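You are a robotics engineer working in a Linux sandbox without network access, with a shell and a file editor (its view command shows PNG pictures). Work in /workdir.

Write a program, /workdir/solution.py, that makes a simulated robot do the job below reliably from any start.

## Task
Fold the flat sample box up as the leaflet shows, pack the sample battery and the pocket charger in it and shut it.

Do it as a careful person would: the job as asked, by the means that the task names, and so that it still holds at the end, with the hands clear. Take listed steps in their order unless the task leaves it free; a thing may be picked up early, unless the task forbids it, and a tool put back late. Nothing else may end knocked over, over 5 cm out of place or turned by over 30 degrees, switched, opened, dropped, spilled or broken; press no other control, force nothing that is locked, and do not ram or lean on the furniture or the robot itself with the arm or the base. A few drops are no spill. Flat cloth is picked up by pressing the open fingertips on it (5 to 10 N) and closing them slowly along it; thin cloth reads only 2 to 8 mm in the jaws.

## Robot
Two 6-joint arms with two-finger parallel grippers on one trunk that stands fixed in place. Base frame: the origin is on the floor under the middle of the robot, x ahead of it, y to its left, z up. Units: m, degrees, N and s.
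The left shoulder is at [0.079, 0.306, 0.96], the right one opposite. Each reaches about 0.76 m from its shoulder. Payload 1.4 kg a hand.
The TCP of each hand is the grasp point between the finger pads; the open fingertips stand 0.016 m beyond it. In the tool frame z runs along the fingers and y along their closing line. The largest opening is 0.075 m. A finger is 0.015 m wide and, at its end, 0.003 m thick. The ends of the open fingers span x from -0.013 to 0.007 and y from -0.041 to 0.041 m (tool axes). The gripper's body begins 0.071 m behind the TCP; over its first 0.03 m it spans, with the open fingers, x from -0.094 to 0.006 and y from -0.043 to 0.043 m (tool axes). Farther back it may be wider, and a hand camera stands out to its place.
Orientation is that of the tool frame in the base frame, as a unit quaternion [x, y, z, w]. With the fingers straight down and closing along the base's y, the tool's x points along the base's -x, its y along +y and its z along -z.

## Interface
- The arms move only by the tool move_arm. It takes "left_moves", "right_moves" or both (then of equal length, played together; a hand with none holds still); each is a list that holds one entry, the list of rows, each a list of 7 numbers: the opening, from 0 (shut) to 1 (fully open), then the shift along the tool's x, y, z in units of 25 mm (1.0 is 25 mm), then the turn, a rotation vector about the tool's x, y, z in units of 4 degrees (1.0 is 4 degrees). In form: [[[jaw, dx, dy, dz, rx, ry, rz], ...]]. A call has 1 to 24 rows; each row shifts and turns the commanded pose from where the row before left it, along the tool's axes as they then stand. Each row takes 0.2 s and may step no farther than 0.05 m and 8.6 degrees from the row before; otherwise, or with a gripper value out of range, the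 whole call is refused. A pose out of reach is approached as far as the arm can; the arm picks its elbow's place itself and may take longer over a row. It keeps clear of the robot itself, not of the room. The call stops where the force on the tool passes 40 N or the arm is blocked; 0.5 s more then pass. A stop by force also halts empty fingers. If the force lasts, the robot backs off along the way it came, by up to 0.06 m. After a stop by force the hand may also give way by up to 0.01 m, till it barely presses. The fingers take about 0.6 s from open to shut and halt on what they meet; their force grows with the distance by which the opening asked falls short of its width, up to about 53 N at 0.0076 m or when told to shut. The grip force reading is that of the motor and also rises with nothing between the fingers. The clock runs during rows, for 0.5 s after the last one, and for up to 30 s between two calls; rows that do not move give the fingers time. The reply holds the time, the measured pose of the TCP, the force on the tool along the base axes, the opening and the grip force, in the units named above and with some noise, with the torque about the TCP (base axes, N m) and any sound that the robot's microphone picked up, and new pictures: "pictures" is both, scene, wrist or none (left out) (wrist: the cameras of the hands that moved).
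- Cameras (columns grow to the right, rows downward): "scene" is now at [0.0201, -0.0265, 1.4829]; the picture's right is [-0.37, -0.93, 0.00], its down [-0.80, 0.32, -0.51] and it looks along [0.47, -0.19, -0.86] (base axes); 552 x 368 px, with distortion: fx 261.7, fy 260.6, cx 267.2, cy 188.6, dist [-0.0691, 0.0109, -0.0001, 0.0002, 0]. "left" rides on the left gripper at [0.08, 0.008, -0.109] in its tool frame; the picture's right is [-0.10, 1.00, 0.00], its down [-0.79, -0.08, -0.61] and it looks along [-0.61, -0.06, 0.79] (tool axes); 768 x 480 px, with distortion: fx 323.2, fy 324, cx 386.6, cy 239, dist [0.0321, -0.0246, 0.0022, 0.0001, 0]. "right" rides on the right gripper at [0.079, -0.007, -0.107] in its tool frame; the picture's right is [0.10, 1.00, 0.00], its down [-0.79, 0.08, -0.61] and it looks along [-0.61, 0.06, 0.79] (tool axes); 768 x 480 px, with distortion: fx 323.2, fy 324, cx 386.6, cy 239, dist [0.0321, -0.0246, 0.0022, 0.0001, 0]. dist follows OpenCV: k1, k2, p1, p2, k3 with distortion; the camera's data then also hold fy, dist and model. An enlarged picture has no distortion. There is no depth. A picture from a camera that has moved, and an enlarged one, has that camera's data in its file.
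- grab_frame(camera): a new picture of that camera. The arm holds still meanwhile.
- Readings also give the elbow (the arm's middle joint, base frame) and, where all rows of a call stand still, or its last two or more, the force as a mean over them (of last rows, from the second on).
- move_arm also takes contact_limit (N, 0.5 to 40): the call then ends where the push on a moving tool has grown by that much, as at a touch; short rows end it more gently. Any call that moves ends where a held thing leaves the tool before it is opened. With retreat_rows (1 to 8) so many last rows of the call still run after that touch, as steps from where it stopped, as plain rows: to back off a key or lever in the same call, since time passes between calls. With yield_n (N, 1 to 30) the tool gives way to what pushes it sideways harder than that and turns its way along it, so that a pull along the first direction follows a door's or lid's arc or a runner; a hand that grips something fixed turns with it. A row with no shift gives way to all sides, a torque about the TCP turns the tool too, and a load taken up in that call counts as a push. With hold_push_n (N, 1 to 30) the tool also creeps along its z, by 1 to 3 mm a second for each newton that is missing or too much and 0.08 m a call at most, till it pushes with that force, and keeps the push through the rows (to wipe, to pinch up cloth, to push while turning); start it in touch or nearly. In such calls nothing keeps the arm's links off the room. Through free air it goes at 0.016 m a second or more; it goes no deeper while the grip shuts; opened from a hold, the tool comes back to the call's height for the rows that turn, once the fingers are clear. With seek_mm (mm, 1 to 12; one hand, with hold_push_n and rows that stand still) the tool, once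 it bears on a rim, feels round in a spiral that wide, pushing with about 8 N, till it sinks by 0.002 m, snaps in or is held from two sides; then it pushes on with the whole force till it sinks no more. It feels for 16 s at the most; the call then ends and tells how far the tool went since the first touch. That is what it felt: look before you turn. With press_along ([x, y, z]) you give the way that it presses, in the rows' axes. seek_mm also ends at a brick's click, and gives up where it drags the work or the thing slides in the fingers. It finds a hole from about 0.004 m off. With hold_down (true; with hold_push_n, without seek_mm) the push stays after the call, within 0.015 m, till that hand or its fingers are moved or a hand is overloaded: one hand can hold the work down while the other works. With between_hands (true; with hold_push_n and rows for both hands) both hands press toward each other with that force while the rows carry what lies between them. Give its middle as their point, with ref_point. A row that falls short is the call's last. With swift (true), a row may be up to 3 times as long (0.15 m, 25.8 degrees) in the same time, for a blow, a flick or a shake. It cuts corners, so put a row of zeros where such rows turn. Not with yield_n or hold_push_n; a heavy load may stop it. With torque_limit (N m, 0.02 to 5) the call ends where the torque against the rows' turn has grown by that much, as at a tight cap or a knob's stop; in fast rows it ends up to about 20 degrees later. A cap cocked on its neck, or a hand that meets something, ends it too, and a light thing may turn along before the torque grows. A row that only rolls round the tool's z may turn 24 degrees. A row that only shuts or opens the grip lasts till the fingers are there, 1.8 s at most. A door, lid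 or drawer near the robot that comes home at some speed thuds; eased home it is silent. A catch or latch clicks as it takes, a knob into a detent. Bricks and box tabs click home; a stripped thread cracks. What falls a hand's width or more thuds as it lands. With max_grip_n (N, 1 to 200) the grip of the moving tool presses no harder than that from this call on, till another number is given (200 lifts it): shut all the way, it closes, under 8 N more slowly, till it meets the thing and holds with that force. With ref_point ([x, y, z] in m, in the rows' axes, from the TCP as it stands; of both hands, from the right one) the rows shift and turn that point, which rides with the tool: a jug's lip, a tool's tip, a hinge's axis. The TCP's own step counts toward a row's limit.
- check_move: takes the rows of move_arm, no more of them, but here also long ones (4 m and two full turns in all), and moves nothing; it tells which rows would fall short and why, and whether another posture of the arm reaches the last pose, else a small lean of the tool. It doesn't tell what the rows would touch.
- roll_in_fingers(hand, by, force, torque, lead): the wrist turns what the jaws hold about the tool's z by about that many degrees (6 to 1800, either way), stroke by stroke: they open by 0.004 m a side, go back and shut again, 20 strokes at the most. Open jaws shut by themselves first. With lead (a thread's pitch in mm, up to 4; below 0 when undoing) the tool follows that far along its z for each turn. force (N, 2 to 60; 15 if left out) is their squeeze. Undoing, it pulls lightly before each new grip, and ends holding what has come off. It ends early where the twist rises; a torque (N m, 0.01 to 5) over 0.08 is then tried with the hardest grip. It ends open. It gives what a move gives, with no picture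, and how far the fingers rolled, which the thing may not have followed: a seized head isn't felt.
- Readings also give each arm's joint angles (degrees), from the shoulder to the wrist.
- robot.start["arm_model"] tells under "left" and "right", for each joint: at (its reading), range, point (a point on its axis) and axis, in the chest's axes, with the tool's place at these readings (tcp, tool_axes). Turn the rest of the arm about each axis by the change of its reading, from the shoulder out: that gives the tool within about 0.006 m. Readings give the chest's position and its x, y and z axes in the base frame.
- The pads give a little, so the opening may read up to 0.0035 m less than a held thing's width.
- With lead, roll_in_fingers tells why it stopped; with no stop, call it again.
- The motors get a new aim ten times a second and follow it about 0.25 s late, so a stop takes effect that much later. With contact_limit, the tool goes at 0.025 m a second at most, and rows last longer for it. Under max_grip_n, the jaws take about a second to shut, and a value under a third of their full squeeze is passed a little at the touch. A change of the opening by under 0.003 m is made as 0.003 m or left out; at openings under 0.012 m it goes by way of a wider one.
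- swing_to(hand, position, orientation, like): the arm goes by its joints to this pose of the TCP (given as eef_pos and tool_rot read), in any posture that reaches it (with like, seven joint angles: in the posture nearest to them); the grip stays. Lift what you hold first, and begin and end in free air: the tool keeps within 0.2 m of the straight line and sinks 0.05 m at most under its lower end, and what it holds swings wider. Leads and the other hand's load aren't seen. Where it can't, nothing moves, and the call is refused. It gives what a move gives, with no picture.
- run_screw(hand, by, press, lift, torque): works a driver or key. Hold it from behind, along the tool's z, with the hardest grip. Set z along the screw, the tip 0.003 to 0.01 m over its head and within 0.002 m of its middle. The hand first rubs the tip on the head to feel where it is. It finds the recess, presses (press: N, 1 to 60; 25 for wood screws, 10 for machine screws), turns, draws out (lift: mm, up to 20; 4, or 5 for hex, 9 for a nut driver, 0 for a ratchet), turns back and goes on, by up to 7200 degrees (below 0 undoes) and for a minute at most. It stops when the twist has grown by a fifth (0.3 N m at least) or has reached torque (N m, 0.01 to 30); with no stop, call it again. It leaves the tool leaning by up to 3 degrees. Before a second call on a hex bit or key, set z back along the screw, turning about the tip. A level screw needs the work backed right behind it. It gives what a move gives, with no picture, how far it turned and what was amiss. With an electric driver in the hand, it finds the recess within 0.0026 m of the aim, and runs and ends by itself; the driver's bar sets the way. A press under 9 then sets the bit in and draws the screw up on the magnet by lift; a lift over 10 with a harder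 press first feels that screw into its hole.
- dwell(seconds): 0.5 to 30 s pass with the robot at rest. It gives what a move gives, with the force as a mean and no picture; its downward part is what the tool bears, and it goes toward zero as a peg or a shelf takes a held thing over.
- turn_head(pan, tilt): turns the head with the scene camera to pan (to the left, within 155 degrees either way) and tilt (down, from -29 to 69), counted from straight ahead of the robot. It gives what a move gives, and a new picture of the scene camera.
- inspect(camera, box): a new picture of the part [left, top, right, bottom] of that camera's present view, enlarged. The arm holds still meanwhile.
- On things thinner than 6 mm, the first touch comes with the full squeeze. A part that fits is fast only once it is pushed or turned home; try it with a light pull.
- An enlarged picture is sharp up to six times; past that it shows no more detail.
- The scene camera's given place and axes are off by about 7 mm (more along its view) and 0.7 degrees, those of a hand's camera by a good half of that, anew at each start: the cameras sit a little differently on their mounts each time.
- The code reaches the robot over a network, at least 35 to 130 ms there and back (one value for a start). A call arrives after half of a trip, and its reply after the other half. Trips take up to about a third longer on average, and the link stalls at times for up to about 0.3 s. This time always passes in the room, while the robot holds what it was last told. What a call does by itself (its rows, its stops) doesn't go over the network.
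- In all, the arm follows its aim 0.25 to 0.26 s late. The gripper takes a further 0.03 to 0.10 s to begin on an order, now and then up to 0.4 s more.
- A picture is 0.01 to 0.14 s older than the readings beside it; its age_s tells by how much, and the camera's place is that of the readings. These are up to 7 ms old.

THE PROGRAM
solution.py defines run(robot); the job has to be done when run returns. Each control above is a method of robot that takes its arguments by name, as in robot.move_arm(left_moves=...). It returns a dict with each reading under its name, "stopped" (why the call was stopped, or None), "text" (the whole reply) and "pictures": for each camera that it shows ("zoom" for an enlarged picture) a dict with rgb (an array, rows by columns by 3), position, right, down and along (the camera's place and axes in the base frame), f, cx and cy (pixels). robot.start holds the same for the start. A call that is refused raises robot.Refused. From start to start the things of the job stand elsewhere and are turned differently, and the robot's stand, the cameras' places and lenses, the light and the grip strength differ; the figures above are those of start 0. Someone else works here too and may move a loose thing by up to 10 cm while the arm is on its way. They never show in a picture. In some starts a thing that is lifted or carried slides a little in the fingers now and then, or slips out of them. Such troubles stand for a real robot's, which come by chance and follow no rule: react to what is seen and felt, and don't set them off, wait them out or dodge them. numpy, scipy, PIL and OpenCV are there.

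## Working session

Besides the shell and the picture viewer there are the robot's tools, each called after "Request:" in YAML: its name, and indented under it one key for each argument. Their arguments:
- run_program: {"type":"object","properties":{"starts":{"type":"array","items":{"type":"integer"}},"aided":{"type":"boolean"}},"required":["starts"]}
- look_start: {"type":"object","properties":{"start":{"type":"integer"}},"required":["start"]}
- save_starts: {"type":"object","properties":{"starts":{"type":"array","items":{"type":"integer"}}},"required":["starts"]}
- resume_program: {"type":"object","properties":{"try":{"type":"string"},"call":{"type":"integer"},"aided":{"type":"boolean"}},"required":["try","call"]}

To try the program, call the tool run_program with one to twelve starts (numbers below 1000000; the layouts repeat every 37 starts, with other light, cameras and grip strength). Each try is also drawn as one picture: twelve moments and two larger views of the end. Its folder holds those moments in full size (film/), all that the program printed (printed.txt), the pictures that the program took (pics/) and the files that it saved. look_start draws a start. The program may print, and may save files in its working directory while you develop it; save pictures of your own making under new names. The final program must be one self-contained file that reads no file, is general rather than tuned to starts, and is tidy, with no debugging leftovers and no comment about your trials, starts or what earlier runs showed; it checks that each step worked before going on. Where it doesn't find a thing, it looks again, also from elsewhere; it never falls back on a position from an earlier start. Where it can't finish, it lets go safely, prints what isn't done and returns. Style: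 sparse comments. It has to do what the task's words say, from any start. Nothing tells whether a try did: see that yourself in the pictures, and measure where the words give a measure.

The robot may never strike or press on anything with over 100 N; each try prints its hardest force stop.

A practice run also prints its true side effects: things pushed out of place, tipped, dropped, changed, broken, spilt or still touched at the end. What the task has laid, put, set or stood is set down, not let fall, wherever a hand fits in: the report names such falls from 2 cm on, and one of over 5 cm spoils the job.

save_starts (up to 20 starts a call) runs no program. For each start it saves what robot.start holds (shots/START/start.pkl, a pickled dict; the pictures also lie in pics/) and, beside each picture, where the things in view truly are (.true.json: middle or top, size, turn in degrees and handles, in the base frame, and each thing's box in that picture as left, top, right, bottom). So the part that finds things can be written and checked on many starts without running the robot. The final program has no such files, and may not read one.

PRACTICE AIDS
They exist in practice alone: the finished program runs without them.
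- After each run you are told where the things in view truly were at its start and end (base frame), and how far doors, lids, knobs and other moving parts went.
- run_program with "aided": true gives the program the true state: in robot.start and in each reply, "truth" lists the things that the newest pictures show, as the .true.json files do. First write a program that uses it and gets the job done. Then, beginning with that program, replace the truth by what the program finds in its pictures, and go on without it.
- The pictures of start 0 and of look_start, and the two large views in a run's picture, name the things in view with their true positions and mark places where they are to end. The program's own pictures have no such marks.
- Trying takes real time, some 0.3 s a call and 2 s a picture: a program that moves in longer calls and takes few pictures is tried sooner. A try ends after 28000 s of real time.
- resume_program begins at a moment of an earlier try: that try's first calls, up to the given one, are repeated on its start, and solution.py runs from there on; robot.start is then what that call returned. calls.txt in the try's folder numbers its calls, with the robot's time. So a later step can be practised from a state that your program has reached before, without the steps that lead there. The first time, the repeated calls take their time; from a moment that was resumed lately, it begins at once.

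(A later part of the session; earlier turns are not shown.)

```bash
cd /workdir; cat src/f_folds.py
```

```text
class Hold:
    """A hand that keeps the box in place, by pressing on its floor or by gripping a side."""

    def __init__(self, cell, arm, panel, point, R, box=None):
        self.cell, self.arm, self.panel, box = cell, arm, panel, box or cell.box
        self.pose = Pose(box.at('floor', *point), box.B @ R, 0)
        self.wide = 0 if panel == 'floor' else 0.5 if box[panel] > 73 else 0.85

    def make_room(self, work, shapes):
        """Varies the pose to keep clear of the other hand's work and of the box in these shapes."""
        if isinstance(self.cell, Rehearsal):
            return
        arm, other, B, start = self.arm, self.cell.other(self.arm), self.cell.box.B, self.pose
        bodies = [other.body(q, jaw, command) for q, command, jaw in self.cell.legs(other, work)]
        bodies = [np.concatenate(balls) for balls in zip(*bodies)]
        names = [name for name in PANELS if name not in ('floor', self.panel)]
        obstacles = np.concatenate([box.cloud(names) for box in shapes] + [self.cell.table.wall])
        seed = arm.solve(start.tip, start.R)[0]

        def varied(x):
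            shift, turn = B[:, :2] @ x[:2] / 100, expm(B @ x[2:] / 8)
            return Pose(start.tip + shift, turn @ start.R, 0, -10 * Z)

        def score(x):
            pose = varied(x)
            q, miss = arm.solve(pose.tip, pose.R, seed)
            command = arm.loaded(q, pose)
            space = room(arm.body(q, 0, command), bodies, obstacles)
            return min(space, 0.015, arm.slack(q, command)) - miss - 0.0004 * x @ x

        freedom = np.eye(5) if self.panel == 'floor' else np.eye(5)[1:3]
        self.pose = varied(climb(score, np.zeros(5), freedom, 2)[0]).but()

    def hover(self):
        if self.panel == 'floor':
            return self.pose.but(0.03 * Z)
        return self.pose.but(0.035 * (Z - 0.5 * self.pose.R[:, 2]), self.wide)

    def pressed(self, press, pull=ZERO):
        return self.pose.but(force=pull - press * Z)

    def land(self, press):
        pose = self.pose
        if self.panel == 'floor':
            way = [pose.but(0.02 * Z), pose.but(0.01 * Z), pose, pose]
        else:
            way = [pose.but(jaw=self.wide), pose.but(jaw=0.2), pose.but(jaw=0.2), pose, pose, pose]
        self.cell.go({self.arm: way + [self.pressed(press / 3), self.pressed(press)]})

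    def leave(self):
        opened = self.pose.but(jaw=self.wide)
        self.cell.go({self.arm: [self.pose, self.pose, opened, opened, self.hover()]})


def side_hold(cell, sx, box=None):
    return Hold(cell, cell.right, part('side', sx), (0.0865 * sx, -0.021, 0.04), tool(90, 43), box)


def floor_hold(cell, x, y, R):
    return Hold(cell, cell.left, 'floor', (x, y, CARD), R)


class Lever:
    """The pad of an open hand's outer finger, which wedges up the free edge of a flat panel."""

    def __init__(self, box, outward, azimuth, rim):
        self.u, self.B, self.azimuth, self.rim = box.B @ outward, box.B, azimuth, rim
        self.along = box.B @ rot(Z, azimuth) @ X

    def pad(self, point, force=ZERO, corner=-1, rock=-2, yaw=9, ramp=6, jaw=1):
        u = self.u
        lean = rot(cross(u, Z), -ramp) @ rot(cross(u, self.along), yaw)
        R = lean @ self.B @ tool(self.azimuth, rock)
        at = vec(0.0075 * corner, jaw * OPENING / 2 * np.sign(u @ R[:, 1]), 0)
        return Pose(point, R, jaw, force, at)

    def under(self, angle, depth, force=ZERO, jaw=1, rock=30):
        point = self.rim(angle) - depth * (Z + 0.15 * self.u) - 0.013 * self.along
        return self.pad(point, force, 1, rock, -6, min(12, 4 + angle / 5), jaw)

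    def wedge(self, push, lift, angles):
        """One corner of the pad lifts the edge by friction, then the other rolls in under it."""
        u, rim = self.u, self.rim
        out, force = rim(0) + 0.008 * u, lift * Z - push * u
        landing = [self.pad(out + 0.03 * Z, rock=10), self.pad(out + 0.012 * Z, rock=2),
                   self.pad(out), self.pad(out, -3 * Z), self.pad(out, -3 * Z),
                   self.pad(rim(0), -3 * u - 2 * Z)]
        return landing + [self.pad(rim(0), -push * u - Z)] * 2, [
            self.pad(rim(angles[0]), force, rock=0), self.pad(rim(angles[1]), force, rock=25),
            self.pad(rim(angles[2]), force, rock=25, yaw=-9)]

    def lift(self, hold, press, push, lift, angles, way, shapes, height):
        """Gets under the edge, which is at that height, and takes it along way: (angle, pose)."""
        cell, arm = hold.cell, hold.cell.other(hold.arm)
        landing, rolling = self.wedge(push, lift, angles)
        if height > TABLE + 0.022:
            start = min(range(90), key=lambda angle: abs(self.rim(angle)[2] - height))
            ready = self.under(start, 0.014).but(0.014 * self.u)
            landing, rolling = [ready.but(0.035 * Z), ready], []
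            way = [(angle, pose) for angle, pose in way if angle > start] or way[-1:]
        way = rolling + [pose for _, pose in way]
        hold.make_room(landing + way, shapes)
        cell.approach({hold.arm: hold.hover(), arm: landing[0]})
        hold.land(press)
        pulls = [hold.pressed(press, self.u * (-0.6 * pose.force @ self.u))
                 for pose in landing + way]
        for pose, pull in zip(landing[1:], pulls[1:]):  # one by one, so that each comes to rest
            cell.go({arm: [pose], hold.arm: [pull]})
        cell.go({arm: way, hold.arm: pulls[len(landing):]}, **GENTLY)


def side_holder(cell, sx):
    if sx > 0:
        return floor_hold(cell, -0.056, -0.002, tool(-48, 30, 45))
    return floor_hold(cell, 0.002, 0.032, tool(-115, 27, -82))


def lift_side(cell, sx):
    box, arm, side, hold = cell.box, cell.right, part('side', sx), side_holder(cell, sx)
    lever = Lever(box, X * sx, 90, lambda a: box.bent(side, a).at(side, 0.1445 * sx, -0.025, -CARD))

    def push(angle, share=1):
        (s, c), u = sincos(angle), lever.u
        if angle < 50:
            force = -6 * u + max(-1, 3.5 - angle / 12) * Z
        else:
            force = 3.2 * (c * Z * 0.5 - s * u)
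        return lever.under(angle, min(0.009, 0.005 + angle / 12e3), force * share,
                           1 if angle < 70 else 0.4, min(35, 22 + angle / 4))

    way = [(angle, push(angle)) for angle in (25, 42, 58, 74, 88, 100, 110, 116)]
    lever.lift(hold, 15, 7, 3, (5, 10, 12), way, [box.bent(side, 116)], lever.rim(box[side])[2])
    cell.wait(3)
    free = push(72, 0)
    cell.go({arm: [push(104, 0), push(88, 0), free, free.but(0.05 * Z)],
             hold.arm: [hold.pressed(12)]})
    hold.leave()


def set_side(cell, sx):
    """Bends a side far past upright, so that it stands nearly upright by itself."""
    box, arm, side, hold = cell.box, cell.right, part('side', sx), side_holder(cell, sx)
    u = box.B[:, 0] * sx

    def push(angle, force=0):
        bent = box.bent(side, angle)
        outward, _, normal = bent.axes(side)
        R = rot(cross(u, Z), -np.interp(angle, (90, 130), (15, 5))) @ box.B @ tool(90, 35)
        return Pose(bent.at(side, 0.1265 * sx, -0.03, -CARD), R, 0,
                    force * (normal - 0.2 * sx * outward * (angle > 100)),
                    vec(0.0075, -0.003 * np.sign(u @ R[:, 1]), 0))

    ready = push(60).but(u * max(0.008, 0.058 * sincos(box[side])[1] - 0.01))
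    way = list(map(push, (70, 90, 105, 120, 130, 140, 148, 152), (3, 3, 3, 4, 5, 6, 6, 6)))
    hold.make_room([ready] + way, [box.bent(side, 138)])
    cell.approach({hold.arm: hold.hover(), arm: ready.but(0.04 * Z)})
    hold.land(12)
    cell.go({arm: [ready] + way, hold.arm: [hold.pressed(12, 2 * u)]}, step=0.012)
    cell.wait(12)
    free = push(70)
    cell.go({arm: [push(angle) for angle in range(140, 65, -15)] + [free, free.but(0.05 * Z)],
             hold.arm: [hold.pressed(12)]}, step=0.015)
    hold.leave()
    cell.box = box.bent(side, 81)


def crease(hold, take, away, bend, ease, shapes):
    """Grips a panel by its faces, bends it well past its goal, lets it set, and eases it back."""
    cell, arm = hold.cell, hold.cell.other(hold.arm)
    leave = ease[-1].but(-0.045 * ease[-1].R[:, 2])
    hold.make_room([take.but(away), take] + bend + [leave], shapes)
    cell.approach({hold.arm: hold.hover(), arm: take.but(away)})
    hold.land(9)
    cell.go({arm: [take] + [bend[0].but(jaw=0.25)] * 2 + [bend[0]] * 4})
    cell.feel_card(arm)
    cell.go({arm: bend}, step=0.015)
    cell.wait(10)
    cell.go({arm: ease + ease[-1:] + [leave]})
    hold.leave()


def eased(grip, goal):
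    steps = ((goal, 0.1), (135, 0.1), (120, 0.2), (105, 0.2), (92, 0.3), (90, 0.4))
    return [grip(angle).but(jaw=jaw) for angle, jaw in steps]


def fold_ear(cell, end, sx):
    box, side, ear = cell.box, part('side', sx), part('front ear' if end < 0 else 'back ear', sx)
    if end > 0:
        hold, upright, lean = side_hold(cell, -sx), 90, 4 if sx > 0 else -14
    elif sx > 0:
        hold, upright, lean = floor_hold(cell, -0.016, 0.049, tool(-74, 42, 21)), 87, 0
    else:
        hold, upright, lean = floor_hold(cell, 0.012, 0.05, tool(-92, 41, -58)), 87, 0

    def grip(angle, wall=upright):
        point = box.bent((side, ear), wall, angle).at(ear, 0.1235 * sx, 0.108 * end)
        up, away, _ = box.bent((side, ear), upright, max(angle, first)).axes(ear) * sx
        return Pose(point, tool_axes(away * end, -up) @ rot(Y, lean), PINCH)

    first = max(box[ear], 25 if end > 0 > sx else 12)
    bend = [grip(angle) for angle in np.linspace(first, 152, 11)]
    ease = eased(grip, 152) + [grip(90, box[side]).but(jaw=0.4)]
    take = grip(box[ear], box[side]).but(jaw=0.5)
    crease(hold, take, -0.035 * take.R[:, 2], bend, ease, [box.bent(ear, 90), box.bent(ear, 150)])


def lift_front(cell):
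    box, arm, hold = cell.box, cell.right, floor_hold(cell, 0, 0.025, tool(-90, 46, -65))

    def rim(angle):
        give = min(11, angle / 2)
        return box.bent(FRONT, angle, give, give).at('inner wall', 0.015, -0.1892, -CARD)

    def push(angle):
        force = sincos(angle + 15)[1] * Z - 2.5 * lever.u
        return lever.under(angle, min(0.014, 0.005 + angle / 5e3), force, 1 if angle < 45 else 0.5)

    lever = Lever(box, -Y, 0, rim)
    way = [(angle, push(angle)) for angle in (15, 25, 35, 50, 65, 78, 84)]
    lever.lift(hold, 12, 4.5, 1.5, (2, 4, 5), way, [box.bent(FRONT, 90, 10, 10)],
               box.at('inner wall', 0, -0.1892)[2])
    cell.wait(5)
    ease = [lever.under(angle, 0.012, jaw=0.5) for angle in (75, 60, 45, 35)]
    cell.go({arm: ease + [ease[-1].but(0.06 * Z)], hold.arm: [hold.pressed(12)]}, step=0.015)
    hold.leave()


def roll_front(cell):
    """Rolls the inner wall in over the ears, and presses its tabs home."""
    box, arm = cell.box, cell.right
    hold = Hold(cell, cell.left, 'far side', (0.086, 0.03, 0.034), tool(-90, 36))
    front, rolled = box['front wall'], box['wall top'] + box['inner wall']
    beside = min(-0.109, -0.094 - 0.058 * sincos(max(box['near side'], 55))[1])

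    def push(wall, roll, force=0, inward=0, span=None, lean=0):
        """One finger on the inner wall; the other a span away, or else beside the near side."""
        roll = max(roll, rolled)
        top, reach = min(90, 0.78 * roll), np.interp(roll, (108, 150), (0.032, 0.04))
        bent = box.bent(FRONT, wall, top, roll - top)
        point = bent.at('inner wall', beside + 0.063, -0.1316 - reach, -0.003)
        if span is None:
            here = box.local(point)
            outside = vec(beside, here[1] - 0.005, max(0.045, here[2] - 0.04))
            span = here - outside - inward * (vec(-0.085, -0.041, 0.045) - outside)
        y, width = unit(span), np.linalg.norm(span)
        down = unit(y * y[2] - Z)
        force = bent.axes('inner wall')[2] * force + box.B[:, 0] * inward
        return Pose(point, box.B @ tool_axes(cross(y, down), down) @ rot(Y, -lean),
                    min(1, width / OPENING), force, vec(0.005 * y[0], width / 2, 0))

    def at_wall(x, z, jaw=0, rock=0, press=0):
        R = box.B @ rot(X, rock) @ tool(0, 15)
        return Pose(box.at('floor', x, -0.062, z), R, jaw, -press * Z)

    def pinch(jaw=0, rock=0, press=0):
        return at_wall(-0.046, 0.02, jaw, rock, press)

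    def press(x, force):
        return [at_wall(x, z, 0, 0, share * force) for z, share in (
            (0.08, 0), (0.08, 0), (0.068, 0), (0.06, 0), (0.06, 0.25), (0.06, 0.6), (0.06, 0.6),
            (0.06, 1), (0.06, 1), (0.06, 1), (0.06, 0), (0.08, 0))]

    ready = push(front - 5, 0)
    lead = [ready.but(-0.03 * box.bent(FRONT[0], front - 5).axes('inner wall')[2]), ready,
            push(max(front, 65), 10, 1.5)]
    capture = [push(90, *stage) for stage in ((15, 3), (26, 4), (37, 4.3), (48, 4.5), (58, 4.5))]
    # The hand's other finger brings the near side upright before the wall wraps its ear.
    capture += [push(90, 60, 4.5, inward) for inward in (0.5, 1, 1)]
    capture += [push(90, *stage, 1) for stage in ((70, 5), (82, 5.5), (95, 5.5), (108, 5.5))]
    swing = [push(90, 108, 5.5, 0, vec(*span) / 1e3, lean) for *span, lean in (
        (62, 16, 6, 0), (68, 28, -12, 0), (48, 56, -12, 8), (0, 75, 0, 15))]
    roll = [push(90, angle, 5, 0, width * Y, 15)
            for angle, width in ((128, 0.075), (150, 0.068), (165, 0.045))]
    # Rocking the pinch lifts the tabs over the floor; rocking it back sinks them in their slots.
    seat = [pinch(0, 10)] * 8 + [pinch(0, -17, 8)] * 4 + [pinch(0.4, -17, 8)] * 3
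    seat += [at_wall(-0.046, 0.03, 0.4), at_wall(-0.046, 0.08, 0.4)]
    if front > 78 and front + rolled > 245:
        lead, capture, swing, roll = [at_wall(-0.046, 0.08, 0.6)], [], [], [pinch(0.6)]
    hold.make_room(lead + capture + swing + roll + seat[::3] + press(-0.02, 20)[::4],
                   [box.bent(FRONT, 90, 50, 15)])
    cell.approach({hold.arm: hold.hover(), arm: lead[0]})
    hold.land(9)
    cell.go({arm: lead, hold.arm: [hold.pressed(11, -2.5 * box.B[:, 1])]}, **GENTLY)
    if capture:
        extra = cell.track({arm: capture}, 3, box.B[:, 0])[arm] * Z / 2
        cell.go({arm: [pose.but(force=pose.force + extra) for pose in swing]}, **GENTLY)
        cell.expect(arm, swing[-1])
        cell.wait(5)
    cell.go({arm: roll + [pinch()] * 8, hold.arm: [hold.pressed(9)]}, **GENTLY)
    cell.feel_card(arm)
    cell.expect(arm, pinch())
    cell.go({arm: seat}, **GENTLY)
    for x, force in ((-0.02, 20), (-0.045, 22), (-0.01, 26)):
        if cell.clicks < 2:
            cell.go({arm: press(x, force)}, step=0.012)
    hold.leave()


def lift_lid(cell):
    """Raises the flap's edge far enough for a finger to pass under it."""
    box, arm, hold = cell.box, cell.left, side_hold(cell, -1)

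    def rim(angle):
        give = min(0.6 * angle, 22)
        return box.bent(BACK, angle, give, give / 3).at('flap', 0.015, 0.2978, -CARD)

    def push(angle):
        force = sincos(angle + 15)[1] * Z - 2 * lever.u
        return lever.under(angle, min(0.014, 0.005 + angle / 3e3), force)

    lever = Lever(box, Y, 0, rim)
    way = [(angle, push(angle)) for angle in (11, 19, 27, 34)]
    lever.lift(hold, 10, 4.5, 1.5, (1.5, 3.1, 3.8), way, [box], box.at('flap', 0, 0.2978)[2])
    cell.wait(8)
    ease = [lever.under(angle, 0.012).but(0.01 * lever.u) for angle in (27, 19, 8)]
    ease.append(ease[-1].but(0.02 * lever.u + 0.05 * Z))
    cell.go({arm: ease, hold.arm: [hold.pressed(10)]}, step=0.015)
    hold.leave()


def flap_grip(box, rock, pitch=0):
    point = box.at('flap', 0, 0.272)
    point[2] = max(point[2], TABLE + 0.022)
    angle = max(box['flap'], pitch - box['back wall'] - box['lid'])
    across, outward, _ = box.bent('flap', angle).axes('flap')
    return Pose(point, tool_axes(-across, -outward) @ rot(Y, -rock), PINCH)


def fold_back(cell):
    box = cell.box

    def grip(back, lid):
        return flap_grip(box.bent(BACK, back, lid, 0), 20, 30)

    take = flap_grip(box, 20, 30).but(jaw=0.55)
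    way = [grip(back, lid) for back, lid in ((20, 14), (35, 10), (50, 8), (65, 6), (80, 5), (91, 4))
           if back > box['back wall']]
    bend = [take.but(jaw=PINCH)] + [pose.but(force=-1.5 * pose.R[:, 2]) for pose in way]
    ease = [grip(back, 5) for back in (78, 66, 54)] + [grip(50, 5).but(jaw=0.5)]
    crease(side_hold(cell, -1), take, 0.04 * box.axes('flap')[1], bend, ease, [box])


def fold_wing(cell, sx):
    box, wing = cell.box, part('wing', sx)
    first, goal, lean = max(box[wing], 12 if sx > 0 else 25), 154, 9

    def grip(angle):
        back = np.interp(angle, (first, first + 40), (box['back wall'], max(box['back wall'], 50)))
        raised = box.bent('back wall', back)
        outward, along, normal = raised.bent(wing, max(angle, first)).axes(wing)
        R = rot(cross(outward * sx, -along), lean) @ tool_axes(-outward * sx, -along)
        return Pose(raised.bent(wing, angle).at(wing, 0.118 * sx, 0.208), R, PINCH)

    take = grip(box[wing]).but(jaw=0.6)
    bend = [grip(angle) for angle in np.linspace(first, goal, 10)]
    crease(side_hold(cell, -1), take, 0.045 * box.axes(wing)[1], bend, eased(grip, goal), [box])
    cell.box = box.bent(wing, 89)


def fold_flap(cell):
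    box = cell.box

    def grip(angle):
        back = min(box['back wall'], 134 - box['lid'] - angle)
        return flap_grip(box.bent(('back wall', 'flap'), back, angle), 30)

    take = grip(box['flap']).but(jaw=0.6)
    bend = [grip(angle) for angle in np.linspace(box['flap'], 106, 9)]
    ease = [grip(90), grip(75), grip(62), grip(62).but(jaw=0.5)]
    crease(side_hold(cell, -1), take, 0.04 * box.axes('flap')[1], bend, ease, [box])


def tuck_flap(cell):
    """The left hand swings the lid over and backs the box up; the right one tucks the flap in."""
    box, left, right = cell.box, cell.left, cell.right
    B, ahead = box.B, box.B[:, 1]
    back, lid, flap = (box[name] for name in BACK)

    def swing(back, lid, forward=0, down=0, jaw=1):
        """One finger on the lid; the other comes to lie behind the back wall."""
        point = box.bent(BACK, back, lid).at('lid', 0, 0.1744, -0.003)
        tilt = min(75, 178 - back - np.degrees(np.arcsin(sincos(lid)[0] * 0.05 / 0.078)))
        return Pose(point, B @ rot(X, -tilt) @ tool(0, 5), jaw, -forward * ahead - down * Z,
                    -(0.0015 + jaw * OPENING / 2) * Y)

    def backstop(force=0):
        return Pose(box.at('floor', 0, 0.069, 0.036), B @ rot(X, -75) @ tool(0, 5), 1,
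                    -force * ahead, vec(0, 0.039, 0))

    def steady(force=0):
        return Pose(box.at('floor', 0, -0.07, 0.04), B @ rot(X, 62) @ tool(0, 15), 0, ahead * force)

    def corner(lid, flap, force=0, down=0):
        """One finger on the lid and one on the flap."""
        bent = box.bent(BACK, 90, lid, flap)
        point = bent.at('flap', 0, 0.2805, -0.002)
        span = bent.at('lid', 0, 0.222, -0.003) - point
        width, y = np.linalg.norm(span), unit(span)
        z = unit(y * y[2] - Z)
        return Pose(point, tool_axes(cross(y, z), z) @ rot(Y, -15), width / OPENING,
                    bent.axes('flap')[2] * force - down * Z, vec(0.004, -width / 2, 0))

    def both(pairs):
        return dict(zip((left, right), map(list, zip(*pairs))))

    touch, bent = swing(back, lid, jaw=0), min(max(lid + 10, 34), 50)
    cell.approach({left: touch.but(0.065 * ahead), right: steady().but(-0.025 * ahead)})
    cell.go(both([(touch, steady()), (swing(max(back, 50), lid + 3, 1, -0.5, 0), steady(0.5)),
                  (swing(max(back, 68), bent - 3, 1.8), steady(1)),
                  (swing(88, bent, 2.5, 0.5), steady(1.5))]), **GENTLY)
    extra = cell.track(both([(swing(90, angle, 2.5, down), steady(2))
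                             for angle, down in ((46, 2.5), (54, 3.5), (54, 3.5), (54, 3.5))]))
    cell.wait(4)
    above = corner(54, flap).but(0.04 * Z)
    cell.go({left: [swing(90, 54, 0.5, 3.8 - extra[left][2])],
             right: [steady(), steady().but(-0.05 * ahead), above.but(-0.09 * ahead, 0), above,
                     corner(54, flap)]})
    cell.go(both([(backstop(0.5), corner(55, flap, 0, 1.2))]))
    cell.track(both([(backstop(0.5 + 0.8 * push[2]), corner(*push, 1)) for push in (
        (56, 82, 1.8), (58, 100, 3.2), (59, 112, 3.8), (60, 113, 3.8), (65, 113, 3.8),
        (72, 111, 3.8))]))
    cell.go(both([(backstop(0.5 + push[2]), corner(*push)) for push in (
        (73, 95, 1, 3), (73, 65, 0, 3.5), (78, 45, 0, 4), (83, 35, 0, 4))]), turn=5)
    cell.go({left: [backstop(), backstop().but(0.03 * Z + 0.05 * ahead)]})
    cell.wait(8)
    cell.go({right: [corner(83, 35), corner(83, 35).but(0.05 * Z)]})


def press_lid(cell):
    """One finger presses on the lid; the other meets the wall's top, which stops it level."""
    level = Pose(cell.box.at('floor', 0, -0.051, 0.0595), cell.box.B @ tool(0, 15), 0.3)
    cell.approach({cell.right: level.but(0.06 * Z)})
    way = [level.but(0.012 * Z), level] + [level.but(force=-press * Z) for press in (5, 12, 12)]
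    cell.go({cell.right: way}, step=0.012)
    cell.wait(8)
    cell.pressed = True
    cell.go({cell.right: [level, level.but(0.05 * Z)]}, step=0.012)
```

```bash
cd /workdir; cat src/g_job.py; cat dev/z9.py
```

```text
def reaching(arm, point):
    """Tool orientations for pressing on that point, the most natural first."""
    x, y = point[:2] - arm.point[0, :2]
    return [tool(np.degrees(np.arctan2(y, x)) + turn, tilt, roll) for tilt in (12, 22, 30, 36, 43)
            for turn, roll in ((0, 0), (-40, 0), (40, 0), (0, 90), (0, -90))]


class Drag:
    """Closed fingertips that press on the first point of a path and draw it along."""

    def __init__(self, cell, press, choices, height=0.04):
        """Takes for each arm the first of its paths that leaves it room."""
        self.paths, self.down, self.up, obstacles = {}, -press * Z, height * Z, cell.obstacles()

        def space(ways):
            first = ways[arm][0]
            body = arm.balls(arm.solve(first.tip, first.R)[0], 0)[SOLID]
            raised = obstacles[obstacles[:, 2] > TABLE + 0.025]
            ways = {hand: [way[0].but(self.up)] + way for hand, way in ways.items()}
            return min(leeway(cell, ways), gap(body, raised) + 0.005)

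        for arm, paths in choices.items():
            options = [{**self.paths, arm: [Pose(point, R, 0, self.down) for point in path]}
                       for path in paths for R in reaching(arm, path[0])]
            self.paths = roomy(options, space)

    def hover(self):
        return {arm: path[0].but(self.up) for arm, path in self.paths.items()}

    def draw(self, cell):
        down, landings, ways = self.down, {}, {}
        for arm, path in self.paths.items():
            first = path[0].but()
            landings[arm] = [first.but(0.015 * Z), first.but(0.005 * Z), first,
                             first.but(force=down / 2), first.but(force=down)]
            moves = [(b, b.tip - a.tip) for a, b in zip(path, path[1:])]
            way = [pose.but(force=down - 0.45 * down[2] * move / (np.linalg.norm(move) + 0.001))
                   for pose, move in moves]
            ways[arm] = way + way[-1:] * 2
        cell.go(landings, step=0.012)
        cell.go(ways, step=0.012)
        cell.arrive({arm: way[-1] for arm, way in ways.items()})
        ends = {arm: Pose(*arm.real()) for arm in ways}
        cell.go({arm: [end.but(force=down), end, end, end.but(0.04 * Z)]
                 for arm, end in ends.items()})


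def between(box, place, count=7):
    return [box.moved(x) for x in np.linspace(box.place, place, count)]


def slide_item(cell, item, goal):
    def drag_from(top, height):
        return Drag(cell, 5.5, {arm: [np.linspace(top, vec(*goal, top[2]), 3)]}, height)

    if hemmed(cell, item):
        raise Hitch(f'the lid is in the way of the {item.name}')
    arm = hand_for(cell, item)
    cell.travel(drag_from(item.top(), 0.09).hover())
    seen = cell.spot(item, arm, 0.16) or item  # the box may hide it from the hand's camera
    if not item.near(seen, 0.045):
        raise Hitch(f'the {item.name} has moved')
    drag = drag_from((2 * seen.top() + item.top()) / 3, 0.04)
    cell.travel(drag.hover())
    drag.draw(cell)
    item.place = vec(*goal, item.place[2])
    cell.park()
    cell.find(item)


def hemmed(cell, item):
    """Whether the item lies so close by the raised lid that the box has to make way for it."""
    lid = cell.box.cloud(BACK + ('far wing', 'near wing'))
    close = distances(lid, item.cloud()) < 0.03
    return (lid[close, 2] > TABLE + 0.03).any() and not in_box(cell, item)


def distances(points, cloud):
    return cKDTree(cloud[:, :2]).query(points[..., :2])[0]


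def free_spot(cell, item, cloud):
    """The nearest spot with a clear way to it that is in easy reach and away from the cloud."""
    spots, things = cell.table.spots, cell.obstacles(but=item)
    ways = distances(np.linspace(item.place[:2], spots, 12), things)
    reach = np.linalg.norm(spots - (0.06, 0.3 * np.sign(item.place[1])), axis=1)
    faults = [np.minimum(ways[0], 0.09) - ways.min(0), np.abs(reach - 0.35) - 0.1,
              0.105 - distances(spots, np.r_[cloud, things])]
    cost = np.linalg.norm(spots - item.place[:2], axis=1) + (60, 5, 20) @ np.maximum(faults, 0)
    best = [spots[k] for k in cost.argsort()[:240:4] if cost[k] < cost.min() + 0.3]
    graspable = (spot for spot in best if grasp(cell, item.moved(vec(*spot, item.place[2]))))
    return next(graspable, best[0])


def upright(box):
    return box['near side'] > 70


def move_box(cell, place):
    steps = between(cell.box, place)
    if upright(cell.box):
        holds = roomy(([side_hold(cell, sx, box) for box in steps] for sx in (-1, 1)),
                      lambda holds: leeway(cell, {cell.right: [hold.pose for hold in holds]}), 0)
        cell.approach({cell.right: holds[0].hover()})
        holds[0].land(1)
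        cell.go({cell.right: [hold.pressed(1) for hold in holds + holds[-1:]]}, step=0.012, turn=4)
        cell.arrive({cell.right: holds[-1].pressed(1)})
        holds[-1].pose = Pose(*cell.right.real(), 0)
        holds[-1].leave()
    else:
        def paths(*ys):
            return [[box.at('floor', x, y, CARD) for box in steps[::2]]
                    for y in ys for x in (0, 0.05, -0.05)]

        drag = Drag(cell, 8, {cell.left: paths(0.22, 0.19, 0.15, 0.1),
                              cell.right: paths(-0.16, -0.1, -0.05)})
        cell.approach(drag.hover())
        drag.draw(cell)
    cell.box = steps[-1]
    cell.park()
    cell.see()


def work_place(cell, action, afresh=False):
    """The place for the box that leaves the action room enough, with the least upheaval."""
    home = vec(0.4, -0.048, 0)

    def try_hold(rehearsal):
        if upright(cell.box):
            rehearsal.go({cell.right: [side_hold(rehearsal, -1).pressed(1)]})

    def score(place):
        least = min(Rehearsal(cell, place, trial).least for trial in (action, try_hold))
        upheaval = np.abs(place - cell.box.place) + 2 * np.abs(place - home)
        turned = min(abs(place[2] - cell.box.place[2]), 12)
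        return min(least, 0.014) - upheaval @ (0.01, 0.01, 3e-5) + afresh * 5e-4 * turned

    starts = [home + off for off in itertools.product((-0.03, 0.03), (-0.08, 0), (-65, -20, 0, 20))]
    starts = sorted(starts + [cell.box.place], key=score)[-2:]
    found = [climb(score, start, np.diag([0.02, 0.03, 10]), 3) for start in starts]
    return max(found, key=lambda result: result[1])[0]


def try_apart(rehearsal, item):
    rehearsal.rooms.append(distances(item.cloud(), rehearsal.box.cloud()).min() - 0.035)


def arrange(cell, action, afresh):
    """Brings the box to where there is room for the action, and clears the items out of the way."""
    def rehearse(rehearsal):
        action(rehearsal)
        for item in stuck:
            try_apart(rehearsal, item)

    if cell.box['back wall'] > 60:  # the lid is in the way of the grip that moves the box
        return
    for tolerance in (0.005, 0.007, 0.01, 0.015, 1):
        loose = [item for item in cell.items if not item.packed]
        for item in loose:
            cell.find(item)
        stuck = [item for item in loose if hemmed(cell, item)]
        trial = Rehearsal(cell, cell.box.place, rehearse)
        if afresh or trial.least < 0.01 - tolerance and tolerance < 1:
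            better = Rehearsal(cell, work_place(cell, rehearse, afresh), rehearse)
            if afresh or better.least > trial.least + tolerance - 0.002:
                trial, afresh = better, False
        place = trial.box.place
        swept = np.concatenate(trial.swept + [box.cloud() for box in between(cell.box, place, 4)])
        for item in [item for item in loose if item not in stuck] * 3:
            if distances(item.cloud(), swept).min() < 0.035 and not in_box(cell, item):
                slide_item(cell, item, free_spot(cell, item, swept))
        if (place == cell.box.place).all():
            return
        move_box(cell, place)


def in_box(cell, item):
    return (np.abs(cell.box.local(item.top())[:2]) < (0.08, 0.06)).all()


def seated(cell, item):
    """Whether the item lies in the box, clear of where the wings and the flap will go."""
    corners = cell.box.local(item.cloud()[:, :3])[:, :2]
    return (np.abs(corners - (0, 0.006)) < (0.078, 0.06)).all()


def hand_for(cell, item):
    return cell.left if item.place[1] > 0 else cell.right


def grasp(cell, item, margin=0.006):
    """A grasp across the item that is in reach and clear of the rest, or None."""
    arm, inside, options = hand_for(cell, item), in_box(cell, item), []
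    other, obstacles = cell.other(arm), cell.obstacles(but=item)
    jaw = (item.size[1] + 0.012) / OPENING if inside else 1
    for azimuth in wrap(item.place[2] + vec(0, 180)):
        pose = Pose(vec(*item.place[:2], TABLE + 0.004 + 2 * CARD * inside), tool(azimuth), jaw)
        body = arm.body(arm.solve(pose.tip, pose.R)[0], jaw)
        space = room(body, other.body(other.aim, other.jaw), obstacles)
        if (space > (0.003 if inside else 0.01)
                and leeway(cell, {arm: [pose.but(0.05 * Z), pose]}) > margin):
            options.append((abs(azimuth + 30 * arm.side), pose))
    return min(options, key=lambda option: option[0])[1] if options else None


def carry_way(cell, item):
    """The room and the poses of a way low round the open lid and over a wall, to the berth."""
    def way(lead, spots):
        points = [(*spot, 0.035) for spot in spots] + [(*spot, 0.078) for spot in spots[1:]]
        points += [(item.berth, 0.004, z) for z in (0.078, 0.016, 0.0055)]
        poses = [Pose(box.at('floor', *point), R, 0) for point in points]
        inboard = min(pose.tip[0] for pose in poses[1:]) - cell.table.edge - 0.035
        return min(leeway(cell, {arm: poses}), inboard, 0.02 + 0.2 * lead), poses

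    box, arm = cell.box, hand_for(cell, item)
    R = tool(wrap(box.place[2] + 90 + 45 * arm.side, 180) - 45 * arm.side)
    if in_box(cell, item):
        return way(0, [])
    x, y, _ = box.local(item.top())
    routes = [(sx * x, [(sx * max(sx * x, 0.15), y), (sx * 0.15, 0.004)]) for sx in (1, -1)]
    routes.append((-y, [(x, min(y, -0.135)), (item.berth, -0.135)]))
    return roomy((way(*route) for route in sorted(routes)[:0:-1]), lambda option: option[0])


def try_carry(rehearsal, item):
    space, way = carry_way(rehearsal, item)
    rehearsal.go({hand_for(rehearsal, item): way})
    rehearsal.rooms.append(space)
    try_apart(rehearsal, item)


def carry_in(cell, item):
    arm, pose, way = hand_for(cell, item), grasp(cell, item, 0), carry_way(cell, item)[1]
    above = (0.07 if in_box(cell, item) else 0.035) * Z
    cell.travel({arm: pose.but(above + 0.015 * Z)})
    seen = cell.spot(item, arm, 0.16)
    if seen is None or not (pose := grasp(cell, seen, 0)) or hand_for(cell, seen) is not arm:
        raise Hitch(f'the {item.name} has moved')
    if not item.near(seen, 0.02):
        item.place = seen.place
        return carry_in(cell, item)

    def check_grip():
        if abs(arm.width - item.size[1] + 0.001) > 0.006:
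            raise Hitch(f'the {item.name} is not in the hand')

    cell.go({arm: [pose.but(above), pose.but(0.02 * Z), pose, pose]})
    cell.go({arm: [pose.but(jaw=0)] * 7}, max_grip_n=25)
    check_grip()
    item.place = None
    cell.go({arm: [pose.but(above, 0)]})
    cell.travel({arm: way[0]})
    cell.go({arm: way[:-1]}, step=0.03)
    check_grip()
    cell.go({arm: [way[-1]] + [way[-1].but(force=-2 * Z)] * 2})
    opened = way[-1].but(jaw=(item.size[1] + 0.008) / OPENING)
    cell.go({arm: [opened] * 3 + [opened.but(0.08 * Z)]}, max_grip_n=200)
    item.place = item.in_berth(cell.box).place


def nudge(cell, item):
    """Draws an item that has come to lie against a wall of the box to its berth."""
    hold = side_hold(cell, 1 if cell.box.local(item.top())[0] < 0 else -1)
    path = np.linspace(item.top(), item.in_berth(cell.box).top(), 3) + 2 * CARD * Z
    drag = Drag(cell, 5.5, {cell.left: [path]})
    cell.approach({cell.right: hold.hover(), **drag.hover()})
    hold.land(3)
    drag.draw(cell)
    hold.leave()


def pack(cell, item):
    if grasp(cell, item):
        carry_in(cell, item)
    elif in_box(cell, item):
        nudge(cell, item)
    else:
        return slide_item(cell, item, free_spot(cell, item, cell.box.cloud()))
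    cell.park()
    cell.see()
    for thing in cell.items:
        if thing.packed:
            thing.place, thing.packed = thing.in_berth(cell.box).place, False
        cell.find(thing)
        thing.packed = seated(cell, thing)


def try_tuck(rehearsal):
    """The box stays where it is shut, so it should stand wholly on the table there."""
    tuck_flap(rehearsal)
    rehearsal.rooms.append(rehearsal.box.place[0] - rehearsal.table.edge - 0.082)


Step = collections.namedtuple('Step', 'name done action trial creases')


def plan(cell):
    """The leaflet's steps in stages; a stage is over once its last step is done."""
    def step(name, done, action, creases, **arguments):
        action = functools.partial(action, **arguments)
        return Step(name, done, action, action, creases)

    def fold(name, angle, action, creases=None, **arguments):
        return step(f'the {name}', lambda: cell.box[name] > angle, action, creases or (name,),
                    **arguments)

    def calibration(count, trial):
        return Step('the calibration', lambda: min(arm.sightings for arm in cell.arms) >= count,
                    lambda _: cell.calibrate(count), trial, ())

    def packing(item):
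        def trial(rehearsal):
            if grasp(cell, item) and not in_box(cell, item):
                try_carry(rehearsal, item)

        return Step(f'packing the {item.name}', lambda: item.packed, lambda _: pack(cell, item),
                    trial, ())

    def front_lifted():
        return cell.box.at('inner wall', 0, -0.1892)[2] > TABLE + 0.06 or cell.box['wall top'] > 45

    def lid_lifted():
        return cell.box.at('flap', 0, 0.2978)[2] > TABLE + 0.016

    def tucked():
        return cell.box['back wall'] > 78 and cell.box['lid'] > 68

    def shut():
        return cell.pressed and tucked() and cell.box['back wall'] + cell.box['lid'] > 176

    sides = [fold(part('side', sx), angle, action, sx=sx) for sx in (1, -1)
             for angle, action in ((42, lift_side), (72, set_side))]
    return [
        [calibration(2, None), calibration(5, sides[0].action)],
        sides,
        [*(fold(part('front ear', sx), 76, fold_ear, end=-1, sx=sx) for sx in (1, -1)),
         step('the front wall', front_lifted, lift_front, FRONT),
         step('the inner wall', lambda: cell.clicks >= 2, roll_front, FRONT)],
        [fold(part('back ear', sx), 76, fold_ear, end=1, sx=sx) for sx in (1, -1)],
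        [step('lifting the lid', lid_lifted, lift_lid, BACK[:2]),
         fold('back wall', 22, fold_back, BACK[:2])],
        [*(fold(part('wing', sx), 80, fold_wing, sx=sx) for sx in (1, -1)),
         fold('flap', 48, fold_flap), *map(packing, cell.items),
         Step('tucking the flap in', tucked, tuck_flap, try_tuck, BACK),
         step('shutting the lid', shut, press_lid, BACK)]]


def attempt(cell, action):
    """Runs the action and parks the arms; after a hitch it lets go first."""
    for _ in range(3):
        try:
            action()
            return cell.park()
        except (Hitch, ArithmeticError, LookupError, ValueError, cv2.error) as hitch:
            print('Hitch:', hitch)
            cell.let_go()
            action = cell.reset_commands


def work(cell):
    """Takes the first step of each stage that is not done; gives the steps that are left."""
    stages = plan(cell)
    while stages:
        tries = collections.Counter()
        while not stages[0][-1].done():
            undone = [step for step in stages[0] if not step.done()]
            step = undone[0]
            tries[step.action] += 1
            if tries[step.action] > 6:
                return list(dict.fromkeys(step.name for step in sum(stages[1:], undone)))

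            def act():
                if step.trial:
                    arrange(cell, step.trial, afresh=tries[step.action] in (3, 5))
                step.action(cell)

            attempt(cell, act)
            attempt(cell, lambda: cell.see(step.creases))
        stages.pop(0)
    return []


def run(robot):
    cell = Cell(robot)
    attempt(cell, cell.reset_commands)
    for _ in range(3):
        if cell.table is None:
            attempt(cell, cell.survey)
    undone = work(cell) if cell.table else ['all of the job']
    print(f'Not done: {", ".join(undone)}.' if undone else 'The box is folded, packed and shut.')
from off import *
import sys
for d in sorted(glob.glob('/workdir/runs/06[78]_*'))[int(sys.argv[1])::2]:
    for f in sorted(glob.glob(d+'/look*.pkl')):
        r=pickle.load(open(f,'rb'))
        if not r['groups']: continue
        v,r=look(f); b=Box(*r['before']); g=r['groups'][0]; old=Box(*r['after'])
        if g[0].endswith('side') and b[g[0]]>42: b=b.bent(g[0],81)
        n=v.fit(b,r['loose'],r['groups'])
        if old.bend_to(n)>5 or np.abs(n.place-old.place)[:2].max()>.002: print(f[14:],{k:(round(b[k]),round(old[k]),round(n[k]),r['truth'] and round(np.nan_to_num(r['truth'][1][k],nan=-1))) for k in PANELS if abs(old[k]-n[k])>2},(n.place-old.place),flush=True)
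```

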